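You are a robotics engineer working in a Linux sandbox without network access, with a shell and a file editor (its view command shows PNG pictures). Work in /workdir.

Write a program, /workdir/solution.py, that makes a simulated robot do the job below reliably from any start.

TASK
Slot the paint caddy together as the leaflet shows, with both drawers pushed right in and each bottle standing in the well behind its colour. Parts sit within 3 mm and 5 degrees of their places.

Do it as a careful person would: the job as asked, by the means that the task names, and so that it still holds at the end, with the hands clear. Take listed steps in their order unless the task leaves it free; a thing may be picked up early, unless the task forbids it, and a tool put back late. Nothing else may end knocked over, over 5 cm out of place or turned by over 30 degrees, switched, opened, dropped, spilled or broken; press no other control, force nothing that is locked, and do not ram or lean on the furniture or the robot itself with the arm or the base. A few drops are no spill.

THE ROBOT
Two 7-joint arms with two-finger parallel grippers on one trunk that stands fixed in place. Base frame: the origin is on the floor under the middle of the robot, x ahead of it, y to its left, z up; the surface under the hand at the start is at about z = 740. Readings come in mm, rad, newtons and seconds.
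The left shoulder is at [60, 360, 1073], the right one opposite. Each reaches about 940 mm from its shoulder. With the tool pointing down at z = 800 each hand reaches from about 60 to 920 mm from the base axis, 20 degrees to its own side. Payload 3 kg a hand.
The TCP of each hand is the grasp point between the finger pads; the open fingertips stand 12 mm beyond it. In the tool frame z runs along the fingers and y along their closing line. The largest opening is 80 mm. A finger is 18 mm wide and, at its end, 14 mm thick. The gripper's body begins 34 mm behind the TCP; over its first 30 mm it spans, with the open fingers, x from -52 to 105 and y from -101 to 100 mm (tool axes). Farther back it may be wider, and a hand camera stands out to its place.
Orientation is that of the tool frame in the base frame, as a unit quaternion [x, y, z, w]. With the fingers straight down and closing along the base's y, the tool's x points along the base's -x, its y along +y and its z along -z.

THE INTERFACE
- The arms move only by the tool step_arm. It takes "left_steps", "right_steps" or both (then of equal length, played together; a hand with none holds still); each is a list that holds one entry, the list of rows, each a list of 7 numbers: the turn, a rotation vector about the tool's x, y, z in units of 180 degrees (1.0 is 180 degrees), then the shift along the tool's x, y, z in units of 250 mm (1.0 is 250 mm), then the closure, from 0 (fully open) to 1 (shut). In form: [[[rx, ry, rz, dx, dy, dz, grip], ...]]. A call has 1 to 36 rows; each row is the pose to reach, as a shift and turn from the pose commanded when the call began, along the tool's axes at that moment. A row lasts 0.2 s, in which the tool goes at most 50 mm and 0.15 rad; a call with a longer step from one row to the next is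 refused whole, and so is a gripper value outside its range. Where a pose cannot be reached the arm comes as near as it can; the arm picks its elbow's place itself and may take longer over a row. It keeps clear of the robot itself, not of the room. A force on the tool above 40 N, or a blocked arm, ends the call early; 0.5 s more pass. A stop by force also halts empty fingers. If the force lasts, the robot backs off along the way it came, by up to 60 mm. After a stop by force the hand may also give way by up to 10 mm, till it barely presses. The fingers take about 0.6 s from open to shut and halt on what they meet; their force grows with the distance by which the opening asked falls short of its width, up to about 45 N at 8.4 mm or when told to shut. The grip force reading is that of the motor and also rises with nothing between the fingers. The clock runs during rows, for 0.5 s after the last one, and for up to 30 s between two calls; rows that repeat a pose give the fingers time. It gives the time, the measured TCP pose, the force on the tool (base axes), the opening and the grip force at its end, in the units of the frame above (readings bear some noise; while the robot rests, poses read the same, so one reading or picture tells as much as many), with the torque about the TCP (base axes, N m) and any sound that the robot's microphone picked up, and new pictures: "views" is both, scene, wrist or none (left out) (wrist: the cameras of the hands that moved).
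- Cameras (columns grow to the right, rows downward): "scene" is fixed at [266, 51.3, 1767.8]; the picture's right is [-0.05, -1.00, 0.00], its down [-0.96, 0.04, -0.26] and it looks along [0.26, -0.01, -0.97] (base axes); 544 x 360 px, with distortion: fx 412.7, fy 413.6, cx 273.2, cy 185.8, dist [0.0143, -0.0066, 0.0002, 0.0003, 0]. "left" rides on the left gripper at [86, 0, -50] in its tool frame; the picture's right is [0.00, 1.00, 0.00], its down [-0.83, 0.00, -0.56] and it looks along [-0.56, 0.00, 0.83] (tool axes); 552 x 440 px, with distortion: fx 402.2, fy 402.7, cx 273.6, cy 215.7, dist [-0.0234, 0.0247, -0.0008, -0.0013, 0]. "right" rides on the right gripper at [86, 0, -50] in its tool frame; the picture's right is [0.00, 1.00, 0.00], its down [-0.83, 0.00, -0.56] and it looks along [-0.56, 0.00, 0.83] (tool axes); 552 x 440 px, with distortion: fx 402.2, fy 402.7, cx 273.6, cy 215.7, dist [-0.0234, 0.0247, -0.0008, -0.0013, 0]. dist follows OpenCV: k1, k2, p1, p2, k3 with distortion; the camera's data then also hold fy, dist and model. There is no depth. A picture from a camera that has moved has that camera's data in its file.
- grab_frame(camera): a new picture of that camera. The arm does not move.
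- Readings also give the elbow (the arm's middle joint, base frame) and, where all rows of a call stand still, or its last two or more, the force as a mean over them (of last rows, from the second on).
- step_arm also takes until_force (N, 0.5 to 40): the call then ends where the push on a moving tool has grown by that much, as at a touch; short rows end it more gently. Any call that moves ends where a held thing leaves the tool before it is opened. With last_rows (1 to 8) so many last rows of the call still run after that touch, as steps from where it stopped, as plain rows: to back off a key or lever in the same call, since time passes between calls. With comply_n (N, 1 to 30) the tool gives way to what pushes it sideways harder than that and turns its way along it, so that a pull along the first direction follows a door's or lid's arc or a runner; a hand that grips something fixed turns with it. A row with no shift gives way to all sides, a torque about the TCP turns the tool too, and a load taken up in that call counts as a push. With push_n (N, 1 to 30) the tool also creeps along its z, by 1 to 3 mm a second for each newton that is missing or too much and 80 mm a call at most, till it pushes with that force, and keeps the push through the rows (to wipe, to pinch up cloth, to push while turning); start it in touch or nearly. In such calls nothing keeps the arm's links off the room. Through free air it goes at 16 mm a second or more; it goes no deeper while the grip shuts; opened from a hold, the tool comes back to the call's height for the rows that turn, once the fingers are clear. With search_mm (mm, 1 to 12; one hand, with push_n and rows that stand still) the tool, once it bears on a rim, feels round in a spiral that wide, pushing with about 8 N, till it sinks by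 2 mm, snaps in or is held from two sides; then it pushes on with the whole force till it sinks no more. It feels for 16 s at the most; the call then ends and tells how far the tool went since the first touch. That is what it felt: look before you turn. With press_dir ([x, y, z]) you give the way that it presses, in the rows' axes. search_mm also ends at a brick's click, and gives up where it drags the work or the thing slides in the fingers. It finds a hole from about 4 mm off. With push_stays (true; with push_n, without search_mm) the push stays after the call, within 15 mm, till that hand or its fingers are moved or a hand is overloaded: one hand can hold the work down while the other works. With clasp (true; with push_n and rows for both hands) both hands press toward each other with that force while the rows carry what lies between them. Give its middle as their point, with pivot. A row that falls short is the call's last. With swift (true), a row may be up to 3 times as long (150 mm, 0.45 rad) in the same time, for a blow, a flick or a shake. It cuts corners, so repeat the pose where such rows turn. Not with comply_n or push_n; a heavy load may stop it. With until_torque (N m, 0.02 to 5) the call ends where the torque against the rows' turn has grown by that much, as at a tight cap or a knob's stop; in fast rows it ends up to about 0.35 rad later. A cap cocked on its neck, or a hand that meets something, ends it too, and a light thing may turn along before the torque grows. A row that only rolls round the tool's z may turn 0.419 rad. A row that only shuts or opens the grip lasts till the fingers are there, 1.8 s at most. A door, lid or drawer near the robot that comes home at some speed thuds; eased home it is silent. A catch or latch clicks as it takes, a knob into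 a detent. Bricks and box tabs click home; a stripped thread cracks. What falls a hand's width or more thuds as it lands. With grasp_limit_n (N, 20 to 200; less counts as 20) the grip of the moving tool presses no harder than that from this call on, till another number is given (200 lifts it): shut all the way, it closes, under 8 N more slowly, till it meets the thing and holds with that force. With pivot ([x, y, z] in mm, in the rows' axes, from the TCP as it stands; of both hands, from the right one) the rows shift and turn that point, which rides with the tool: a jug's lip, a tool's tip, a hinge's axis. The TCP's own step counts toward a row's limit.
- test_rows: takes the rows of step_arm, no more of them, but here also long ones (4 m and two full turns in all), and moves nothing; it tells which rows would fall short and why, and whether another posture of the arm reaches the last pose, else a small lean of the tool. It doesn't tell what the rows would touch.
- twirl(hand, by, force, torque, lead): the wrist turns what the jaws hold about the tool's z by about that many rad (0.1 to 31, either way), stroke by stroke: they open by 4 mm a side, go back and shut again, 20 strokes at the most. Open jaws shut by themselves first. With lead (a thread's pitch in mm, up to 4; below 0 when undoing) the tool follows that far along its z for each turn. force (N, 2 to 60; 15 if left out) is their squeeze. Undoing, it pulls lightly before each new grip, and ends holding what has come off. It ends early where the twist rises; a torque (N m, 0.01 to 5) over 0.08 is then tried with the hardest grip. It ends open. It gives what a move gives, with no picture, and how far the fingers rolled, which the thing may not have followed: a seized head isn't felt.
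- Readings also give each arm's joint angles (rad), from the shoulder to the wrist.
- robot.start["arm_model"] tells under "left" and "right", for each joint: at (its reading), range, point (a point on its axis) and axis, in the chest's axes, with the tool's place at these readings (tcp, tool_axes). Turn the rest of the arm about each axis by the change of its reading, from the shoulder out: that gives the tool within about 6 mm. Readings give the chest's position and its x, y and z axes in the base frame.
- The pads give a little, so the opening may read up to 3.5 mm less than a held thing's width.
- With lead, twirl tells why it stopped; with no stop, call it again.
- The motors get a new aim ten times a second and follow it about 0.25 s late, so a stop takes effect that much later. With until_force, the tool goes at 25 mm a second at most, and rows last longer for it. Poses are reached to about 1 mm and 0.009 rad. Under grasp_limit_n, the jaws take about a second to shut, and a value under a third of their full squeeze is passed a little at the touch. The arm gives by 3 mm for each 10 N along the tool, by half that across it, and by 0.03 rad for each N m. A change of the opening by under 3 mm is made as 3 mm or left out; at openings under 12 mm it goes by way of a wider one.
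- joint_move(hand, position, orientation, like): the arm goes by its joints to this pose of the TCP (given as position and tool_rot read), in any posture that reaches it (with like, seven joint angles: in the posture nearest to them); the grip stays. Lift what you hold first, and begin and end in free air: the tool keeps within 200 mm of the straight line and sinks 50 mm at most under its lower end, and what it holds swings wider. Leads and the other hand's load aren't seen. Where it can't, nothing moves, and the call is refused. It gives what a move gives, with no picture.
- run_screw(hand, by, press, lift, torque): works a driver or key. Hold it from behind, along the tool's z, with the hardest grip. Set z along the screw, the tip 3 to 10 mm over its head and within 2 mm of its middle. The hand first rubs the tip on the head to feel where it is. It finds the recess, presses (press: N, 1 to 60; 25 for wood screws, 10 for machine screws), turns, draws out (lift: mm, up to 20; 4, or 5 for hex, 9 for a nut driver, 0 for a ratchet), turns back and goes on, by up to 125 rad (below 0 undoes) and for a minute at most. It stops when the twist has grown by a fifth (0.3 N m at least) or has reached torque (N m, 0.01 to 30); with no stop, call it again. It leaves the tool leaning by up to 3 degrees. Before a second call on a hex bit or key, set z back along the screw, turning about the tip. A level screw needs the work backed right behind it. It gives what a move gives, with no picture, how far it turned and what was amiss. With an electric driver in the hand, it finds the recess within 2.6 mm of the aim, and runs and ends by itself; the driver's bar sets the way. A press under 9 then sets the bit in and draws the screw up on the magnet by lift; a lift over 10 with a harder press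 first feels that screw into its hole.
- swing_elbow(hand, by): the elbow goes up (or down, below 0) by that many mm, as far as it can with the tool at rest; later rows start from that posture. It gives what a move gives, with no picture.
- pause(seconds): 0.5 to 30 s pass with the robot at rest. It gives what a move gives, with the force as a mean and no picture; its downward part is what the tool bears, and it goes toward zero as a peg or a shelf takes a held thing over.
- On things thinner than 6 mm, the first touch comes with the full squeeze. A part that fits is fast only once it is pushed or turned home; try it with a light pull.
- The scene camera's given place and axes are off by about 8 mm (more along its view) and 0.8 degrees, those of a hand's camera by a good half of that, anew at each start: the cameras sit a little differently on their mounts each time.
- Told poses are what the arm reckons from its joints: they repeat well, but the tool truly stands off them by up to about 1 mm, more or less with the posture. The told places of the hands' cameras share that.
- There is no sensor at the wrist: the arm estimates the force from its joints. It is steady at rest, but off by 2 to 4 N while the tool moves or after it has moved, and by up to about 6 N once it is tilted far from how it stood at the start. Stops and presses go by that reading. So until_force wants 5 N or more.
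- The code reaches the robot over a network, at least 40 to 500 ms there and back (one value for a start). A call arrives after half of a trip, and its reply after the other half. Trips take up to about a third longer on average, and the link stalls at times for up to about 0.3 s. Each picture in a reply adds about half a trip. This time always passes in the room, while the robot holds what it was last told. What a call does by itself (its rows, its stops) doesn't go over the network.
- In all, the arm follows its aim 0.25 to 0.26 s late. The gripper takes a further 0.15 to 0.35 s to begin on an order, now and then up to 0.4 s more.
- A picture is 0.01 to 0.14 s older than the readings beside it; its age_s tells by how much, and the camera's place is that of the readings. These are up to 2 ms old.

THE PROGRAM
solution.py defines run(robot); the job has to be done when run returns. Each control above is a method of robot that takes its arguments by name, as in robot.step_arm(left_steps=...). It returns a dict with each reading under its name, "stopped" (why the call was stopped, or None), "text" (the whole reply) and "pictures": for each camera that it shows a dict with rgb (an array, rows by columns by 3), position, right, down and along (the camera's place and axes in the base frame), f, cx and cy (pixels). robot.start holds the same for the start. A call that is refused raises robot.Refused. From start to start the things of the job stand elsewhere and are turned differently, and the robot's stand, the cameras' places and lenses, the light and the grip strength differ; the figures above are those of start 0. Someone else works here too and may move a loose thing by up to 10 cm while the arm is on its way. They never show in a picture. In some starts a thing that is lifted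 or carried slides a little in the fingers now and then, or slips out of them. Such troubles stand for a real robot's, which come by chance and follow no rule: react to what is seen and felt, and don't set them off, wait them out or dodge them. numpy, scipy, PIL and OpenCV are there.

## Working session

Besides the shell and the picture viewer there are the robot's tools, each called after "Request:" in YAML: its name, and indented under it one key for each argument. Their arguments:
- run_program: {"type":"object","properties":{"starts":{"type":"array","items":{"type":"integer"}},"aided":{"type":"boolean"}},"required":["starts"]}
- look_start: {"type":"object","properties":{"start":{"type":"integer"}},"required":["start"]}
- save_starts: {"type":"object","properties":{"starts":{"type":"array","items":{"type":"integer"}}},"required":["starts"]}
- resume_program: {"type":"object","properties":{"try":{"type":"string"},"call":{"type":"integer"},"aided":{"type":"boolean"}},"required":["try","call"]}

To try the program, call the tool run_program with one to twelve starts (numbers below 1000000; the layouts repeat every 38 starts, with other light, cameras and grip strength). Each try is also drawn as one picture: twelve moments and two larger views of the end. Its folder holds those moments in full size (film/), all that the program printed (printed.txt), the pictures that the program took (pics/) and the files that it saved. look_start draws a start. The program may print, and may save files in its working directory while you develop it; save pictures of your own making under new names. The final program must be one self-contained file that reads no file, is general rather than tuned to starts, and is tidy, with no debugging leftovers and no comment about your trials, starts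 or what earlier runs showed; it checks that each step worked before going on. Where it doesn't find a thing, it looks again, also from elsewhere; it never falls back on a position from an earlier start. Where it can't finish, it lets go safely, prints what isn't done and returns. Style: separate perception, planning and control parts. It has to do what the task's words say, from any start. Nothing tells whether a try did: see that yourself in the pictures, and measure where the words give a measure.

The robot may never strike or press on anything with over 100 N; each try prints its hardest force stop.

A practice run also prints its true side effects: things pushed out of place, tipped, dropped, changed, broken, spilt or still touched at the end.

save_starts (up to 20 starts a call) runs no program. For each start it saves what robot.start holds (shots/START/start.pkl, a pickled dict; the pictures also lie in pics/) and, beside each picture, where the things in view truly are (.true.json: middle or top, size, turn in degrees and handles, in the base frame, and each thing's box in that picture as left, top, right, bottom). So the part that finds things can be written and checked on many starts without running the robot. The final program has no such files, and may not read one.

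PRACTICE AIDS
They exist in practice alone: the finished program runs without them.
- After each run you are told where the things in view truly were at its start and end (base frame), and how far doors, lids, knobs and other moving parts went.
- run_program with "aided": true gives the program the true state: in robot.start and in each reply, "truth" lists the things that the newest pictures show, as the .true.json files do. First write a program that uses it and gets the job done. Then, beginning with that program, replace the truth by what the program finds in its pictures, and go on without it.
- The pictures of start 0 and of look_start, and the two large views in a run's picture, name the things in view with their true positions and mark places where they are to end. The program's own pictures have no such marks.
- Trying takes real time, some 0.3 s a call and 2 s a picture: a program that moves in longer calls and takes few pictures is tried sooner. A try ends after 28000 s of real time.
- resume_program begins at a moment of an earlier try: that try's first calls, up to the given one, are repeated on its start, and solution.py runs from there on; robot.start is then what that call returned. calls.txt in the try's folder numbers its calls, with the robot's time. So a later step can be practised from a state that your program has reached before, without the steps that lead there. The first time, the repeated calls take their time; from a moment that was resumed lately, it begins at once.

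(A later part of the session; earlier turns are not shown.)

```bash
cd /workdir; cat src/f_plan.py
```

```text
# ======================================================================================
# Planning
# ======================================================================================

DOWN = turn(Y * np.pi)
CAMERA_AXIS = unit((-0.56, 0, 0.83))
OPEN = 80.0
FAST, STEADY, GENTLE = (45.0, 0.14), (25.0, 0.1), (10.0, 0.05)  # mm and rad per row
TRAVEL_LEVEL = TABLE + 90
BLOCKED = 6.0  # the cost of having to move a loose part out of the way


def tool_pose(point, yaw, pitch=0.0):
    """Fingers down with the camera facing yaw; with pitch they lean the way that it faces."""
    return shift(*point) @ turn(Z * yaw) @ turn(-Y * pitch) @ DOWN


def view_pose(point, distance, yaw, pitch):
    """The tool's pose at which its camera looks at a point from this far."""
    axes = tool_pose((0, 0, 0), yaw, pitch)
    return shift(*(point - carry(axes, CAMERA_PLACE + distance * CAMERA_AXIS))) @ axes


def swing_and_yaw(pose):
    """A tool's attitude as a lean from the vertical (a rotation vector) and a turn about the vertical."""
    swing = unit(np.cross(-Z, pose[:3, 2])) * np.arccos(np.clip(-pose[2, 2], -1, 1))
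    return swing, yaw_of(turn(-swing) @ pose @ DOWN)


def hand_boxes(opening):
    body = [box(46, 204, (-66, -34)), box(66, 204, (-100, -66)), box((-52, -23), 36, (-78, -42))]
    camera = [box((72, 108), 32, (-78, -44)), box((23, 100), 32, (-110, -70))]
    wrist = [box(96, 96, (-155, -100)), box(260, 260, (-290, -155))]
    return np.concatenate([finger_boxes(opening), body, camera, wrist])


def separation(poses, boxes, things):
    """For each pose and thing, how far at least the boxes at that pose stay from the thing."""
    middles, halves = boxes.mean(1), (boxes[:, 1] - boxes[:, 0]) / 2
    result = np.zeros((len(poses), len(things)))
    for k, thing in enumerate(things):
        theirs = thing.shape.boxes
        their_halves = (theirs[:, 1] - theirs[:, 0]) / 2
        relative = inv(thing.pose) @ poses
        axes = relative[:, :3, :3]
        apart = (middles @ axes.swapaxes(1, 2) + relative[:, None, :3, 3])[:, :, None] - theirs.mean(1)
        on_their_axes = np.abs(apart) - their_halves - (halves @ np.abs(axes).swapaxes(1, 2))[:, :, None]
        on_own_axes = np.abs(apart @ axes[:, None]) - halves[:, None] - (their_halves @ np.abs(axes))[:, None]
        result[:, k] = np.maximum(on_their_axes, on_own_axes).max(3).min((1, 2))
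    return result


def lowest(poses, boxes):
    """The height of the lowest corner of the boxes at each pose."""
    return (poses[..., 2, :3] @ corners(boxes).T).min(-1) + poses[..., 2, 3]


def raised(pose, boxes, level=TRAVEL_LEVEL):
    return shift(z=max(0.0, level - lowest(pose, boxes))) @ pose


class Reach:
    """What one arm can reach, worked out from its build with the elbow up."""

    def __init__(self, model, chest):
        points = np.array(model["point"])
        wrist = (points[5] - model["tcp"]) @ np.transpose(model["tool_axes"])
        self.shoulder = carry(chest, points[1])
        self.side = np.sign(self.shoulder[1])
        self.upper, self.lower = np.linalg.norm(points[[3, 5]] - points[[1, 3]], axis=1)
        self.crank = np.arccos(abs(unit(points[5] - points[3]) @ model["axis"][4]))
        self.offset, self.length = np.hypot(*wrist[:2]), -wrist[2]
        rolls = np.array(model["range"][6]) * -np.dot(model["axis"][6], model["tool_axes"][2])
        self.roll_middle, self.roll_span = rolls.mean(), np.ptp(rolls) / 2

    def azimuth(self, point):
        return np.arctan2(point[1] - self.shoulder[1], point[0] - self.shoulder[0])

    def posture(self, poses):
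        """For each pose: how far the arm is stretched (1 is straight), and the wrist's roll from mid-range."""
        axis = poses[:, :3, 2]
        flange = poses[:, :3, 3] - self.length * axis - self.shoulder
        forearm = ahead = unit(flange * (1, 1, 0))
        for _ in range(3):
            # The wrist's centre lies off the tool's axis, back along the forearm; "ahead" decides where they align.
            guide = forearm + 0.25 * ahead
            back = unit(axis * (guide * axis).sum(1, keepdims=True) - guide)
            wrist = flange + self.offset * back
            span, outward = np.linalg.norm(wrist, axis=1, keepdims=True), unit(wrist)
            cosine = (span ** 2 + self.lower ** 2 - self.upper ** 2) / (2 * span * self.lower)
            dip = np.arccos(np.clip(cosine, -1, 1)) + self.crank
            forearm = np.cos(dip) * outward + np.sin(dip) * unit(outward * outward[:, 2:] - Z)
        roll = np.arctan2((back * poses[:, :3, 1]).sum(1), (back * poses[:, :3, 0]).sum(1))
        return span[:, 0] / (self.upper + self.lower), wrap(roll - self.roll_middle)

    def strain(self, poses):
        """A cost for each pose: 0 where it is easy to reach, infinite where it is out of reach."""
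        stretch, roll = self.posture(poses)
        across = -self.side * poses[:, 1, 3]
        shares = np.array([(stretch - 0.9) / 0.096, (0.52 - stretch) / 0.14, (across - 100) / 160,
                           (np.abs(roll) - self.roll_span + rad(40)) / rad(33)])
        return np.where(shares.max(0) > 1, np.inf, 2 * (np.maximum(shares, 0) ** 3).sum(0))

    def line(self, start, end, pace=FAST):
        """Poses along the straight way to the end, turning the way that the wrist can."""
        (swing, yaw), (end_swing, end_yaw) = swing_and_yaw(start), swing_and_yaw(end)
        rolls = self.posture(np.array([start, end]))[1]
        likely = self.azimuth(end[:3, 3]) - self.azimuth(start[:3, 3]) + rolls[1] - rolls[0]
        spin, way = likely + wrap(end_yaw - yaw - likely), (end - start)[:3, 3]
        count = int(max(np.linalg.norm(way) / pace[0], (abs(spin) + np.linalg.norm(end_swing - swing)) / pace[1])) + 1
        return [shift(*start[:3, 3] + s * way) @ turn(swing + s * (end_swing - swing)) @ tool_pose((0, 0, 0), yaw + s * spin)
                for s in np.arange(1, count + 1) / count]


def plan_travel(reach, start, end, boxes, obstacles):
    """Waypoints from start to end: up, across above all that stands on the table, and down."""
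    def drawn_in(pose, by):
        return shift(*by * unit((reach.shoulder - pose[:3, 3]) * (1, 1, 0))) @ pose

    options = []
    for rise, inward in sorted(itertools.product((0, 25, 50, 85, 130, 200), (0, 80, 160)), key=sum):
        a, b = (raised(pose, boxes, TRAVEL_LEVEL + rise) for pose in (start, end))
        way = [a, drawn_in(a, inward), drawn_in(b, inward), b] if inward else [a, b]
        poses = np.array([a] + [p for leg in zip(way, way[1:]) for p in reach.line(*leg, (15, 0.1))])
        room = np.minimum(separation(poses, boxes, obstacles).min(1, initial=99), lowest(poses, boxes) - TRAVEL_LEVEL + 25)
        unreachable = np.isinf(reach.strain(poses[1:])).mean()
        options.append((min(room.min(), 15) - 30 * unreachable, way + [end]))
        if options[-1][0] >= 15:
            break
    return max(options, key=lambda option: option[0])[1]


def plan_view(arm, world, point, distance, yaw, pitch):
    """A free, reachable pose that is as like the wanted view of the point as can be, and its cost."""
    changes = np.array(list(itertools.product((0, 50, 100, 170), rad(np.arange(-90, 91, 15)), rad((-15, 0, 15)))))
    poses = np.array([view_pose(point, distance + d, yaw + y, pitch + p) for d, y, p in changes])
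    boxes = arm.boxes()
    free = (separation(poses, boxes, world.obstacles()).min(1, initial=99) > 25) & (lowest(poses, boxes) > TRAVEL_LEVEL + 10)
    costs = np.where(free, np.abs(changes) @ (0.01, 1.5, 2.0) + arm.reach.strain(poses), np.inf)
    return poses[costs.argmin()], costs.min()


@dataclass(eq=False)
class Grasp:
    """A way to hold a part: the tool's pose in the part's frame, the width between the pads, and a cost."""
    pose: np.ndarray
    width: float
    opening: float
    cost: float = 0.0


def leaning_grasps(point, yaw, width, opening, pitches, cost=0.0):
    """Grasps that lean about the closing line, with the fingertips no lower than in the upright one."""
    grasps = []
    for pitch in rad(pitches):
        dip = 10 * abs(np.sin(pitch)) + 12 * (np.cos(pitch) - 1)
        grasps.append(Grasp(shift(z=dip) @ tool_pose(point, yaw, pitch), width, opening, cost + abs(pitch) * 2))
    return grasps


LEANS = (0, -15, 15, -30, 30, -42, 42)
# Long parts are held off their middle toward the camera, which then sees past their end.
FITTING_GRASPS = {
    SHORT_PANEL: leaning_grasps((0, 0, 14), 0, 6, 24, LEANS),
    BACK_PANEL: [g for x in (-26, -42) for g in leaning_grasps((x, 0, 14), 0, 6, 24, LEANS, -(26 + x) / 50)],
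    TOP: [g for side, x in itertools.product((1, -1), (19, 40)) for g in leaning_grasps(
        (-side * x, WELL_Y, 22), (1 - side) * np.pi / 2, 36, 56, (0, -15, 15, -30), (x - 19) / 50)],
    DRAWER: [Grasp(tool_pose((0, -21, 36), -np.pi / 2, rad(-15)), 58, 76)],
    BOTTLE: leaning_grasps((0, 0, 49), 0, 24, 48, LEANS),
}
MOVING_GRASPS = {
    TOP: [g for x, yaw in itertools.product((-45, -19, 19, 45), (0, np.pi)) for g in leaning_grasps(
        (x, WELL_Y, 22), yaw, 36, 56, LEANS, abs(x) / 50)],
    DRAWER: [g for yaw, width in ((-90, 58), (90, 58), (0, 66), (180, 66)) for g in leaning_grasps(
        (0, 0, 40), rad(yaw), width, min(width + 18, OPEN), LEANS, (width - 58) / 16)],
    BOTTLE: FITTING_GRASPS[BOTTLE],
}
SYMMETRY = {SHORT_PANEL: 2, BACK_PANEL: 2, BOTTLE: 24}


def spins(count):
    return np.array([turn(Z * angle) for angle in np.arange(count) * 2 * np.pi / count])


def alike(poses, shape):
    """For each pose of a part, all those in which it looks the same."""
    return np.array(poses)[:, None] @ spins(SYMMETRY.get(shape, 1))


def crowding(world, poses, boxes, obstacles):
    """A cost for how close the boxes come to things at each pose, and which loose parts are in their way."""
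    apart = separation(poses, boxes, obstacles)
    loose = np.array([world.is_loose(thing) for thing in obstacles])
    blocked = apart < np.where(loose, 5, 1)
    costs = np.where(blocked, np.where(loose, BLOCKED, np.inf), 0.6 * np.clip(1 - apart / 15, 0, 1) ** 2).sum(1)
    return costs, blocked


def blockers(world, poses, boxes, obstacles):
    return [thing for thing, hit in zip(obstacles, crowding(world, poses, boxes, obstacles)[1].any(0)) if hit]


def hand_costs(arm, world, poses, opening, obstacles):
    """The cost of bringing the open hand down to each of the poses (in an array of any shape)."""
    flat, boxes = poses.reshape(-1, 4, 4), hand_boxes(opening)
    costs = np.maximum(arm.reach.strain(flat), arm.reach.strain(shift(z=80) @ flat))
    costs[lowest(flat, boxes) < TABLE + 1.5] = np.inf
    possible = np.isfinite(costs)
    if possible.any():
        costs[possible] += crowding(world, flat[possible], boxes, obstacles)[0]
    return costs.reshape(poses.shape[:-2])


@dataclass
class Transfer:
    """How a part gets from one place to another. Its pose at each end is the one of its alike poses that suits."""
    cost: float
    arm: object = None
    grasp: Grasp = None
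    source: np.ndarray = None
    goal: np.ndarray = None
    goal_index: int = 0


def plan_transfers(arms, world, thing, sources, goals, grasps, goal_costs=0.0):
    """For each source, the cheapest way to carry the thing from there to one of the goals."""
    sources, goals, obstacles = alike(sources, thing.shape), alike(goals, thing.shape), world.obstacles(thing)
    best = [Transfer(np.inf)] * len(sources)
    for arm, grasp in itertools.product(arms, grasps):
        picks = hand_costs(arm, world, sources @ grasp.pose, grasp.opening, obstacles) + grasp.cost
        if (picks.min(1) < [transfer.cost for transfer in best]).any():
            places = hand_costs(arm, world, goals @ grasp.pose, grasp.opening, obstacles) + np.reshape(goal_costs, (-1, 1))
            index = np.unravel_index(places.argmin(), places.shape)
            for k, costs in enumerate(picks + places[index]):
                if costs.min() < best[k].cost:
                    best[k] = Transfer(costs.min(), arm, grasp, sources[k, costs.argmin()], goals[index], index[0])
    return best


def free_spots(world, thing, keep_out, count=40):
    """Roomy places on the mat near a part, in several turns each, and a cost for each."""
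    points = FLOOR_PLAN[::5, ::5].reshape(-1, 3)
    points = points[(np.abs(points[:, 1]) < 380) & (points[:, 0] > 330)]
    radius = np.linalg.norm(thing.shape.corners[:, :2], axis=1).max()
    poses = np.array([shift(*point) for point in points])
    column = np.array([box(1, 1, (0, 60))])
    room = np.minimum(separation(poses, column, world.obstacles(thing) + keep_out).min(1), world.room(points) - 20) - radius
    costs = np.linalg.norm(points - thing.pose[:3, 3], axis=1) / 200 + 3 * np.clip(1 - room / 70, 0, 1) ** 2
    order = [k for k in costs.argsort() if room[k] > 12]
    chosen = order[:count // 2] + order[count // 2::6][:count // 2]
    turns = spins(1 if thing.shape is BOTTLE else 12)
    return (poses[chosen][:, None] @ turns).reshape(-1, 4, 4), np.repeat(costs[chosen], len(turns))


def plan_parking(arms, world, thing, keep_out, goals=None):
    """How to set a loose part down elsewhere: out of the way, or where it can be taken on to one of the goals."""
    spots, costs = free_spots(world, thing, keep_out)
    if not len(spots):
        return Transfer(np.inf)
    grasps = FITTING_GRASPS[thing.shape]
    if goals is None:
        poses = alike(spots, thing.shape) @ grasps[0].pose
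        later = [hand_costs(arm, world, poses, grasps[0].opening, world.obstacles(thing)).min(1) for arm in arms]
        costs = costs + np.minimum(np.min(later, axis=0), 4)
    else:
        costs = costs + [transfer.cost for transfer in plan_transfers(arms, world, thing, spots, goals, grasps)]
    return plan_transfers(arms, world, thing, [thing.pose], spots, MOVING_GRASPS[thing.shape], costs)[0]


@dataclass
class Drag:
    """How a part that cannot be taken where it lies is hooked with the fingertips and drawn along the table."""
    cost: float
    arm: object = None
    opening: float = 0.0
    start: np.ndarray = None
    way: np.ndarray = None


# Edges to hook behind: the middle of the edge, the height of the face under it, its inward yaw and its length.
HOOKS = {
    TOP: [((0, WELL_Y + 18 * s, BLOCK), 14, -90 * s, 114) for s in (-1, 1)] + [
        ((57 * s, WELL_Y, BLOCK), 14, 90 + 90 * s, 36) for s in (-1, 1)],
    BASE: [((0, 43 * s, BASE_HEIGHT), 15, -90 * s, 150) for s in (-1, 1)] + [
        ((75 * s, 0, BASE_HEIGHT), 15, 90 + 90 * s, 86) for s in (-1, 1)],
    HOLDER: [((0, HOLDER_Y[3] + 3, PANEL_LEVEL + 30), 35, -90, 138)] + [
        ((75 * s, 0, BASE_HEIGHT), 15, 90 + 90 * s, 160) for s in (-1, 1)],
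}


def plan_drag(arms, world, thing, distances, onward):
    """The drag after which the next step is cheapest; onward gives that step's cost as things then stand."""
    best, before, obstacles = Drag(np.inf), thing.pose, world.obstacles(*thing.family())
    for (point, height, inward, length), distance in itertools.product(HOOKS.get(thing.shape, []), distances):
        way = shift(*distance * (before @ turn(Z * rad(inward)))[:3, 0])
        opening = np.clip(length - 40, 0, 70)
        # The fingertips trail behind the hand, with the camera on either side of it.
        starts = np.array([before @ tool_pose(point, rad(inward + 90 - 90 * side), -side * lean) @ shift(
            15 * side, 0, (height - 2.5 + 5 * np.sin(lean)) / np.cos(lean) - 12)
            for side in (1, -1) for lean in rad((0, 14, 28))])
        ends = way @ starts
        swept = np.array([shift(*way[:3, 3] * share) @ before for share in (0.3, 0.65, 1)])
        on_mat = world.room(swept[-1][:3, 3]) > min(100, world.room(before[:3, 3]))
        cost = distance / 100 + crowding(world, swept, thing.shape.boxes, obstacles)[0].max() + (0 if on_mat else np.inf)
        hands = np.array([np.maximum(hand_costs(arm, world, starts, opening, world.obstacles()),
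                                     hand_costs(arm, world, ends, opening, obstacles)) for arm in arms])
        if cost + hands.min() < best.cost:
            thing.pose = swept[-1]
            cost += hands.min() + onward()
            thing.pose = before
            if cost < best.cost:
                which, lean = np.unravel_index(hands.argmin(), hands.shape)
                best = Drag(cost, arms[which], opening, starts[lean], way)
    return best


# The room that the caddy takes up, and that the hand needs before it to put the drawers in.
WORK_SPACE = Shape("work space", [box(190, (-50, 60), (0, 100)), box(210, (-135, -40), (0, 100)),
                                  box(290, (-175, -40), (50, 100)), box(340, (-110, 145), (92, 130))])
PUSH_LEAN = rad(-28)


def pushing_pose(x, y):
    """In the caddy's frame: shut fingers lean in under the top, with their leading edge at x, y."""
    return tool_pose((x, y, BASE_HEIGHT + 14), -np.pi / 2, PUSH_LEAN) @ shift(-9, 0, -12)


def site_costs(arms, world, sites):
    """How badly each pose of the base suits the building: for reach, for room and for the things in the way."""
    outline = np.c_[rectangle(170, 175, 0, -35), np.zeros(4)]
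    outline = np.vstack([outline, (outline + np.roll(outline, 1, 0)) / 2, outline.mean(0)])
    room = world.room(outline @ sites[:, :3, :3].swapaxes(1, 2) + sites[:, None, :3, 3]).min(1)
    costs = np.where(room > 10, np.clip(1 - room / 40, 0, 1), np.inf)
    keys = [pushing_pose(x, -60) for x in DRAWER_X] + [tool_pose((0, 0, 100), np.pi / 2)]
    strains = np.array([[arm.reach.strain(sites @ key) for key in keys] for arm in arms])
    costs += np.minimum(strains, 4).sum((0, 1)) + np.where(np.isinf(strains).all(0).any(0), np.inf, 0)
    return costs + crowding(world, sites, WORK_SPACE.boxes, world.obstacles(*world.base.family()))[0]


def slide_paths(start, sites, count):
    """Ways for the base to each site: it turns either way round, and before, while or after it shifts."""
    even = np.linspace(0, 1, count)
    early, late = np.minimum(2 * even, 1), np.maximum(2 * even - 1, 0)
    short = wrap(np.arctan2(sites[:, 1, 0], sites[:, 0, 0]) - yaw_of(start))
    paths = np.tile(np.eye(4), (len(sites), 6, count, 1, 1))
    timings = ((even, even), (early, late), (late, early))
    for k, (spin, (shifting, turning)) in enumerate(itertools.product((short, short - np.sign(short) * 2 * np.pi), timings)):
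        yaws = yaw_of(start) + spin[:, None] * turning
        paths[:, k, :, :3, :3] = Rotation.from_rotvec(yaws.reshape(-1, 1) * Z).as_matrix().reshape(-1, count, 3, 3)
        paths[:, k, :, :3, 3] = start[:3, 3] + ((sites - start)[:, None, :3, 3] * (1, 1, 0)) * shifting[:, None]
    return paths


@dataclass
class Slide:
    """How the base is slid to its site by a panel that stands in it."""
    cost: float
    arm: object = None
    grasp: Grasp = None
    path: np.ndarray = None


def plan_slide(arms, world, handle):
    """The best site for the base and the way there; no arm is named if it does well enough where it is."""
    base, obstacles = world.base, world.obstacles(*world.base.family())
    sites = np.array([flat_pose(x, y, rad(yaw)) for x, y, yaw in itertools.product(
        range(380, 721, 20), range(-160, 161, 20), range(-135, -44, 15))])
    costs = site_costs(arms, world, sites) + np.linalg.norm((sites - base.pose)[:, :2, 3], axis=1) / 400
    chosen = costs.argsort()[:150]
    paths = slide_paths(base.pose, sites[chosen], 25)
    apart = separation(paths.reshape(-1, 4, 4), BASE.boxes, obstacles).reshape(-1, 25, len(obstacles))
    loose = np.array([world.is_loose(thing) for thing in obstacles])
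    grazed = (apart < np.minimum(12, apart[:, :1] - 1)).any(1)
    turned = np.abs(wrap(np.diff(np.arctan2(paths[..., 1, 0], paths[..., 0, 0])))).sum(-1)
    totals = (costs[chosen, None] + 0.2 * turned).ravel() + np.where(grazed, np.where(loose, BLOCKED, np.inf), 0).sum(1)
    totals[world.room(paths[..., :3, 3]).min(-1).ravel() < min(90, world.room(base.pose[:3, 3]) - 10)] = np.inf
    best = Slide(site_costs(arms, world, base.pose[None])[0] - 1)
    for k in totals.argsort()[:200]:
        for arm, grasp, spin in itertools.product(arms, FITTING_GRASPS[handle.shape], spins(2)):
            if totals[k] + grasp.cost < best.cost:
                path = paths.reshape(-1, 25, 4, 4)[k]
                cost = totals[k] + grasp.cost + hand_costs(arm, world, path @ handle.local @ spin @ grasp.pose,
                                                           grasp.opening, obstacles).max()
                if cost < best.cost:
                    best = Slide(cost, arm, Grasp(spin @ grasp.pose, grasp.width, grasp.opening), path)
    return best


def misfit(thing, target):
    """How far the corners of a part are from those of its target, across the way that it goes in."""
    errors = carry(inv(target) @ thing.pose, thing.shape.corners) - thing.shape.corners
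    return np.abs(errors[:, [0, 2] if thing.shape is DRAWER else [0, 1]]).max()


def marker(pose, boxes):
    """A stand-in obstacle for room that has to stay free."""
    return Thing("kept free", Shape("marker", boxes), pose)
```

```bash
cd /workdir; cat src/g_control.py; cat dev/hooks.py dev/build.py dev/drops.py
```

```text
# ======================================================================================
# Control
# ======================================================================================

class Setback(Exception):
    """A step has not worked. The job takes stock and tries it again."""


class Arm:
    """One arm with its gripper and camera. A part that it holds is seated in its hand."""

    def __init__(self, robot, name, readings):
        self.robot, self.name, self.readings = robot, name, readings
        chest = make_pose(readings["chest position"], np.transpose(readings["chest axes"]))
        self.reach = Reach(readings["arm_model"][name], chest)
        self.mount = Mount()
        self.hand = Thing(name + " hand", None)
        self.read({})
        self.aim, self.asked_opening, self.grasp = self.pose, OPEN, None
        self.rest = tool_pose((400, 480 * self.reach.side, 1080), 0.0)

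    def read(self, reply):
        self.readings.update(reply)
        axes = Rotation.from_quat(self.readings[self.name + "_tool_rot"]).as_matrix()
        self.hand.pose = make_pose(self.readings[self.name + "_position"], axes)

    @property
    def pose(self):
        return self.hand.pose

    @property
    def opening(self):
        return self.readings[self.name + "_grip_width"]

    @property
    def held(self):
        return self.hand.children[0] if self.hand.children else None

    def boxes(self):
        """Boxes round the hand and what it holds, in the tool's axes."""
        loads = [carry(thing.local, thing.shape.corners) for thing in self.hand.children]
        return np.array([*hand_boxes(self.opening), *([load.min(0), load.max(0)] for load in loads)])

    def view_of(self, reply):
        return View(reply["pictures"][self.name], self.mount, self.pose, self.opening)

    def look(self):
        reply = self.robot.grab_frame(camera=self.name)
        self.read(reply)
        return self.view_of(reply)

    def follow(self, poses, **options):
        """Run through the poses, one to a row. Returns False if the robot stopped on the way."""
        for first in range(0, len(poses), 36):
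            batch = poses[first:first + 36]
            steps = inv(self.aim) @ np.array(batch)
            rows = [[*map(float, (*twist(step) / np.pi, *step[:3, 3] / 250, 1 - self.asked_opening / OPEN))] for step in steps]
            reply = self.robot.step_arm(**{self.name + "_steps": [rows]}, **options)
            self.read(reply)
            # The commanded pose is not told; it is reckoned from the rows and drawn toward the readings.
            error = inv(batch[-1]) @ self.pose
            astray = reply["stopped"] or np.linalg.norm(error[:3, 3]) > 3 or np.linalg.norm(twist(error)) > 0.025
            self.aim = self.pose if astray else batch[-1] @ nudge(0.2 * np.r_[error[:3, 3], twist(error)])
            if self.held and not self.has_hold():
                raise Setback(f"the {self.held.name} has slipped out of the fingers")
            if reply["stopped"]:
                return False
        return True

    def move(self, *waypoints, pace=FAST):
        """Move in straight lines through free air, with a halt at each corner."""
        poses, last = [], self.aim
        for waypoint in waypoints:
            if max(np.array(gap(last, waypoint)) / (0.1, 0.001)) > 1:
                poses += self.reach.line(last, waypoint, pace) + [waypoint]
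                last = waypoint
        went = self.follow(poses)
        distance, angle = gap(self.pose, waypoints[-1])
        if not went or distance > 6 or angle > 0.06:
            raise Setback(f"the {self.name} hand did not get where it was sent")

    def settle(self, target, tolerance):
        """Get the held part as near to a pose as the joints' friction allows, by a few small corrections."""
        for _ in range(5):
            if misfit(self.held, target) < tolerance:
                break
            self.aim = self.pose
            self.move(self.tool_for(target), pace=GENTLE)

    def tool_for(self, target):
        """The tool's pose that puts the held part at the target."""
        return target @ inv(self.held.local)

    def feel(self, target, force=8.0):
        """Move slowly toward the target till something resists. Returns whether it got there."""
        return self.follow(self.reach.line(self.aim, target, (4.0, 0.03)), until_force=force)

    def set_opening(self, opening):
        opening = float(np.clip(opening, 0, OPEN))
        if opening != self.asked_opening:
            self.asked_opening = opening
            self.follow([self.aim] * 2)

    def take(self, thing, grasp):
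        """Note that the fingers have closed on a part: the pads centre it and set it square between them."""
        error = inv(grasp.pose) @ inv(thing.pose) @ self.pose
        thing.seat(self.hand, inv(grasp.pose @ nudge(np.r_[error[:3, 3], twist(error)] * (1, 0, 1, 0, 1, 0))))
        self.grasp = grasp

    def has_hold(self):
        return self.opening > self.grasp.width - 4

    def let_go(self):
        self.held.unseat()
        self.set_opening(self.grasp.opening)


# ---- dev hooks ----
import pickle, sys, time, traceback, base64, zlib
np.set_printoptions(precision=2, suppress=True, linewidth=200)
RESUME = None
_LOG = open('log.txt', 'w'); _N = [0]; _T = [0.0]; _VIEWS = []; _JOB = [None]; _TRUTH = []
def log(*a):
    _LOG.write(f'{_N[0]:4d} {_T[0]:6.1f} ' + ' '.join(map(str, a)) + '\n'); _LOG.flush()
def chain():
    f = sys._getframe(2); out = []
    while f and f.f_code.co_name != 'run':
        n = f.f_code.co_name
        if not n.startswith('_') and n not in ('<lambda>', 'follow', '<listcomp>', '<genexpr>'): out.append(n)
        f = f.f_back
    return '>'.join(out[::-1][-4:])
class _Proxy:
    def __init__(s, r): s.r = r; s.start = r.start; s.Refused = r.Refused
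    def __getattr__(s, name):
        f = getattr(s.r, name)
        def _call(**k):
            rep = f(**k); _N[0] += 1; _T[0] = rep.get('t', _T[0])
            h = k.get('camera') or k.get('hand') or ('left' if 'left_steps' in k else 'right')
            if h == 'scene': h = 'left'
            if name != 'grab_frame':
                rows = len(k[h + '_steps'][0]) if h + '_steps' in k else name
                snd = [v for kk, v in rep.items() if 'sound' in kk and v]
                log(h[0], chain(), rows, np.round(rep[h + '_position'], 1).tolist(), 'F', np.round(rep[h + '_contact_force']).astype(int).tolist(), 'w', rep[h + '_grip_width'], (rep['stopped'] or '')[:16]+(rep['stopped'] or '')[30:70], *snd)
            if 'truth' in rep: _TRUTH.append((_N[0], rep['truth']))
            return rep
        return _call
def _snap(w): return [(k, t.pose.copy()) for k, t in enumerate(w.parts) if t in w.scene()]
_look0 = Arm.look
def _look(a):
    v = _look0(a)
    _VIEWS.append([a.name, f'{_N[0]} {chain()}', _N[0], v.told, v.tool, v.opening, v.focal, v.centre, v.distortion, a.mount.error.copy(), a.mount.cast, _snap(_JOB[0].world), None, _state(_JOB[0])])
    return v
Arm.look = _look
_jl0 = Job.look
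def _jl(s, arm, *a, **k):
    before = {t: t.pose for t in s.world.scene()}; loc = arm.held.local if arm.held else None; c0 = time.process_time()
    out = _jl0(s, arm, *a, **k); _VIEWS[-1][12] = _snap(s.world)
    msg = [f'{t.name}:{gap(before[t], t.pose)[0]:.1f}/{np.degrees(gap(before[t], t.pose)[1]):.1f}' if t in before else f'{t.name}:FOUND{t.pose[:2, 3].round()}' for t in out[1]]
    if arm.held and loc is not None:
        d = inv(arm.pose) @ arm.held.pose @ inv(loc); msg.append(f'HELD {arm.held.name} d={arm.held.local[:3, 3] - loc[:3, 3]} r={np.degrees(twist(d))} sup={np.round(family_support(out[0], arm.held, s.world.scene()), 2)}')
    log(arm.name[0], 'LOOK', chain(), *msg, 'missing ' + str([t.name for t in s.world.missing]) if s.world.missing else '', f'cpu{time.process_time() - c0:.1f}')
    return out
Job.look = _jl
_tr0 = World.track
def _tr(w, view, thing, prior, *a, **k):
    p0 = thing.pose; out = _tr0(w, view, thing, prior, *a, **k)
    if sys._getframe(1).f_code.co_name in ('confirm', 'inspect'):
        d = inv(p0) @ thing.pose; log('CONFIRM', thing.name, out, d[:3, 3], np.degrees(twist(d)), np.round(family_support(view, thing, w.scene()), 2))
    return out
World.track = _tr
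_df0 = drawer_front
def drawer_front(*a):
    out = _df0(*a); log('FRONT', out); return out
_sb0 = Setback.__init__
def _sb(s, *a):
    log('SETBACK', chain(), *a); Exception.__init__(s, *a)
Setback.__init__ = _sb
def _state(j):
    w = j.world; hands = [a.hand for a in j.arms]; allp = w.parts + hands
    idx = lambda t: None if t is None else allp.index(t)
    return dict(parts=[(idx(t.parent), t.local.copy(), [idx(c) for c in t.children]) for t in allp], missing=[idx(t) for t in w.missing], bare=np.packbits(w.bare), votes=w.dot_votes.copy(),
        leaf=(w.leaflet.pose, w.leaflet.shape.boxes[0][:, 0]), arms=[(a.mount.error.copy(), a.mount.cast, a.aim, a.asked_opening, a.grasp and vars(a.grasp)) for a in j.arms],
        kept=[m.pose for m in j.kept_free], taken=j.taken_from and (idx(j.taken_from[0]), j.taken_from[1]), plain={k: v for k, v in vars(j).items() if isinstance(v, (bool, float, int))})
def _restore(j, st):
    w = j.world; allp = w.parts + [a.hand for a in j.arms]
    for t, (p, loc, ch) in zip(allp, st['parts']):
        t.parent = None if p is None else allp[p]; t.children = [allp[c] for c in ch]
        if t in w.parts: t.local = loc
    w.missing = [allp[k] for k in st['missing']]; w.bare = np.unpackbits(st['bare'])[:w.bare.size].reshape(w.bare.shape).astype(bool); w.dot_votes = st['votes']
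    w.leaflet.pose = st['leaf'][0]; w.leaflet.shape = leaflet_shape(tuple(st['leaf'][1]))
    for a, (e, c, aim, op, g) in zip(j.arms, st['arms']): a.mount.error, a.mount.cast, a.aim, a.asked_opening, a.grasp = e, c, aim, op, g and Grasp(**g)
    j.kept_free = [marker(p, WORK_SPACE.boxes) for p in st['kept']]; j.taken_from = st['taken'] and (None if st['taken'][0] is None else allp[st['taken'][0]], st['taken'][1]); vars(j).update(st['plain'])
_STATES = {}
def _mark(name):
    f0 = getattr(Job, name)
    def _f(s, *a, **k):
        _STATES[_N[0]] = _state(s); log('=====', name); return f0(s, *a, **k)
    setattr(Job, name, _f)
for _name in ('fit_part', 'site_base', 'fit_drawer', 'recover', 'inspect'):
    if hasattr(Job, _name): _mark(_name)
_gb0 = Job.get_bearings
def _gb(s):
    if RESUME:
        _N[0] = RESUME[0]; return _restore(s, pickle.loads(zlib.decompress(base64.b64decode(RESUME[1]))))
    _gb0(s)
    for a in s.arms: log('MOUNT', a.name, a.mount.error[:3], np.degrees(a.mount.error[3:]))
    for t in s.world.standing(): log('AT', t.name, t.pose[:3, 3], np.degrees(yaw_of(t.pose)).round(1))
    log('LEAF', s.world.leaflet.pose[:2, 3], s.world.leaflet.shape.boxes[0][:, 0])
Job.get_bearings = _gb
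def run(robot):
    p = _Proxy(robot)
    if RESUME: p.start = {**pickle.loads(zlib.decompress(base64.b64decode(RESUME[2]))), **{k: v for k, v in robot.start.items() if k != 'pictures'}}; Arm.view_of0 = Arm.view_of; Arm.view_of = lambda s, r: Arm.view_of0(s, r) if 'pictures' in r else None
    job = _JOB[0] = Job(p)
    try:
        if 'TEST' in globals(): TEST(job)
        else: job.run()
    except Exception:
        log(traceback.format_exc()); print(traceback.format_exc()[-600:])
    finally:
        for t in job.world.scene(): log('END', t.name, t.parent and t.parent.name, t.pose[:3, 3], np.degrees(yaw_of(t.pose)).round(1))
        pickle.dump(dict(views=_VIEWS, states=_STATES, truth=_TRUTH, static={k: p.start[k] for k in ('arm_model', 'chest position', 'chest axes')}), open('rec.pkl', 'wb'))
# build.py [run call [extra.py]] : dev build, optionally resuming
import sys,glob,pickle,base64,zlib
src=''.join(open(f).read() for f in sorted(glob.glob('/workdir/src/*.py'))); hooks=open('/workdir/dev/hooks.py').read()
a=[x for x in sys.argv[1:] if not x.endswith('.py')]; extra=''.join(open(x).read() for x in sys.argv[1:] if x.endswith('.py'))
if a:
    rec=pickle.load(open(glob.glob(f'/workdir/runs/{a[0]}*')[0]+'/rec.pkl','rb')); n=int(a[1]); enc=lambda o:base64.b64encode(zlib.compress(pickle.dumps(o)))
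    st=rec['states'].get(n) or [v[13] for v in rec['views'] if v[2]==n][0]
    hooks=hooks.replace('RESUME = None',f'RESUME = ({n},{enc(st)},{enc(rec["static"])})')
open('/workdir/solution.py','w').write(src+hooks+extra)

def TEST(job):
    job.get_bearings(); w = job.world; rng = np.random.default_rng(int(w.base.pose[0, 3] * 10))
    order = [w.panels[k] for k in rng.permutation(4)] + w.drawers[:1] + w.bottles + [w.top]
    for thing in order:
        try:
            if thing.root() in w.missing: continue
            plan = plan_transfers(job.arms, w, thing, [thing.pose], [thing.pose], FITTING_GRASPS[thing.shape])[0]
            if plan.arm is None or plan.cost > 5: continue
            arm = plan.arm; thing.pose = plan.source
            job.grip(arm, thing, plan.grasp); arm.take(thing, plan.grasp)
            arm.move(shift(z=12) @ arm.aim, pace=GENTLE)
            a = rng.uniform(0, 6.3); r = rng.uniform(2, 6)
            tilt = turn(np.r_[rng.normal(size=2), 0] * (0.02 if thing.shape.kind == 'panel' else 0.15))
            arm.move(shift(r * np.cos(a), r * np.sin(a), rng.uniform(35, 75)) @ arm.aim @ tilt, pace=STEADY)
            arm.let_go(); w.lose(thing); log('DROP', w.parts.index(thing), thing.name); job.lift(arm)
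            point = np.r_[thing.pose[:2, 3], TABLE]; thing.pose = shift(*point)
            for distance, yaw in ((330, 0), (330, 70), (330, -70)):
                arms = [plan_view(a, w, point, distance, a.reach.azimuth(point) + rad(yaw), rad(-15)) for a in job.arms]
                k = int(np.argmin([c + (a is not arm) for a, (_, c) in zip(job.arms, arms)])); job.arms[k].set_opening(OPEN)
                job.travel(job.arms[k], arms[k][0]); job.arms[k].look(); _VIEWS[-1][1] += f' DROP {w.parts.index(thing)}'
        except Setback:
            for a in job.arms:
                if a.held: w.lose(a.held)
                a.set_opening(max(a.opening, 24)); job.lift(a)
```

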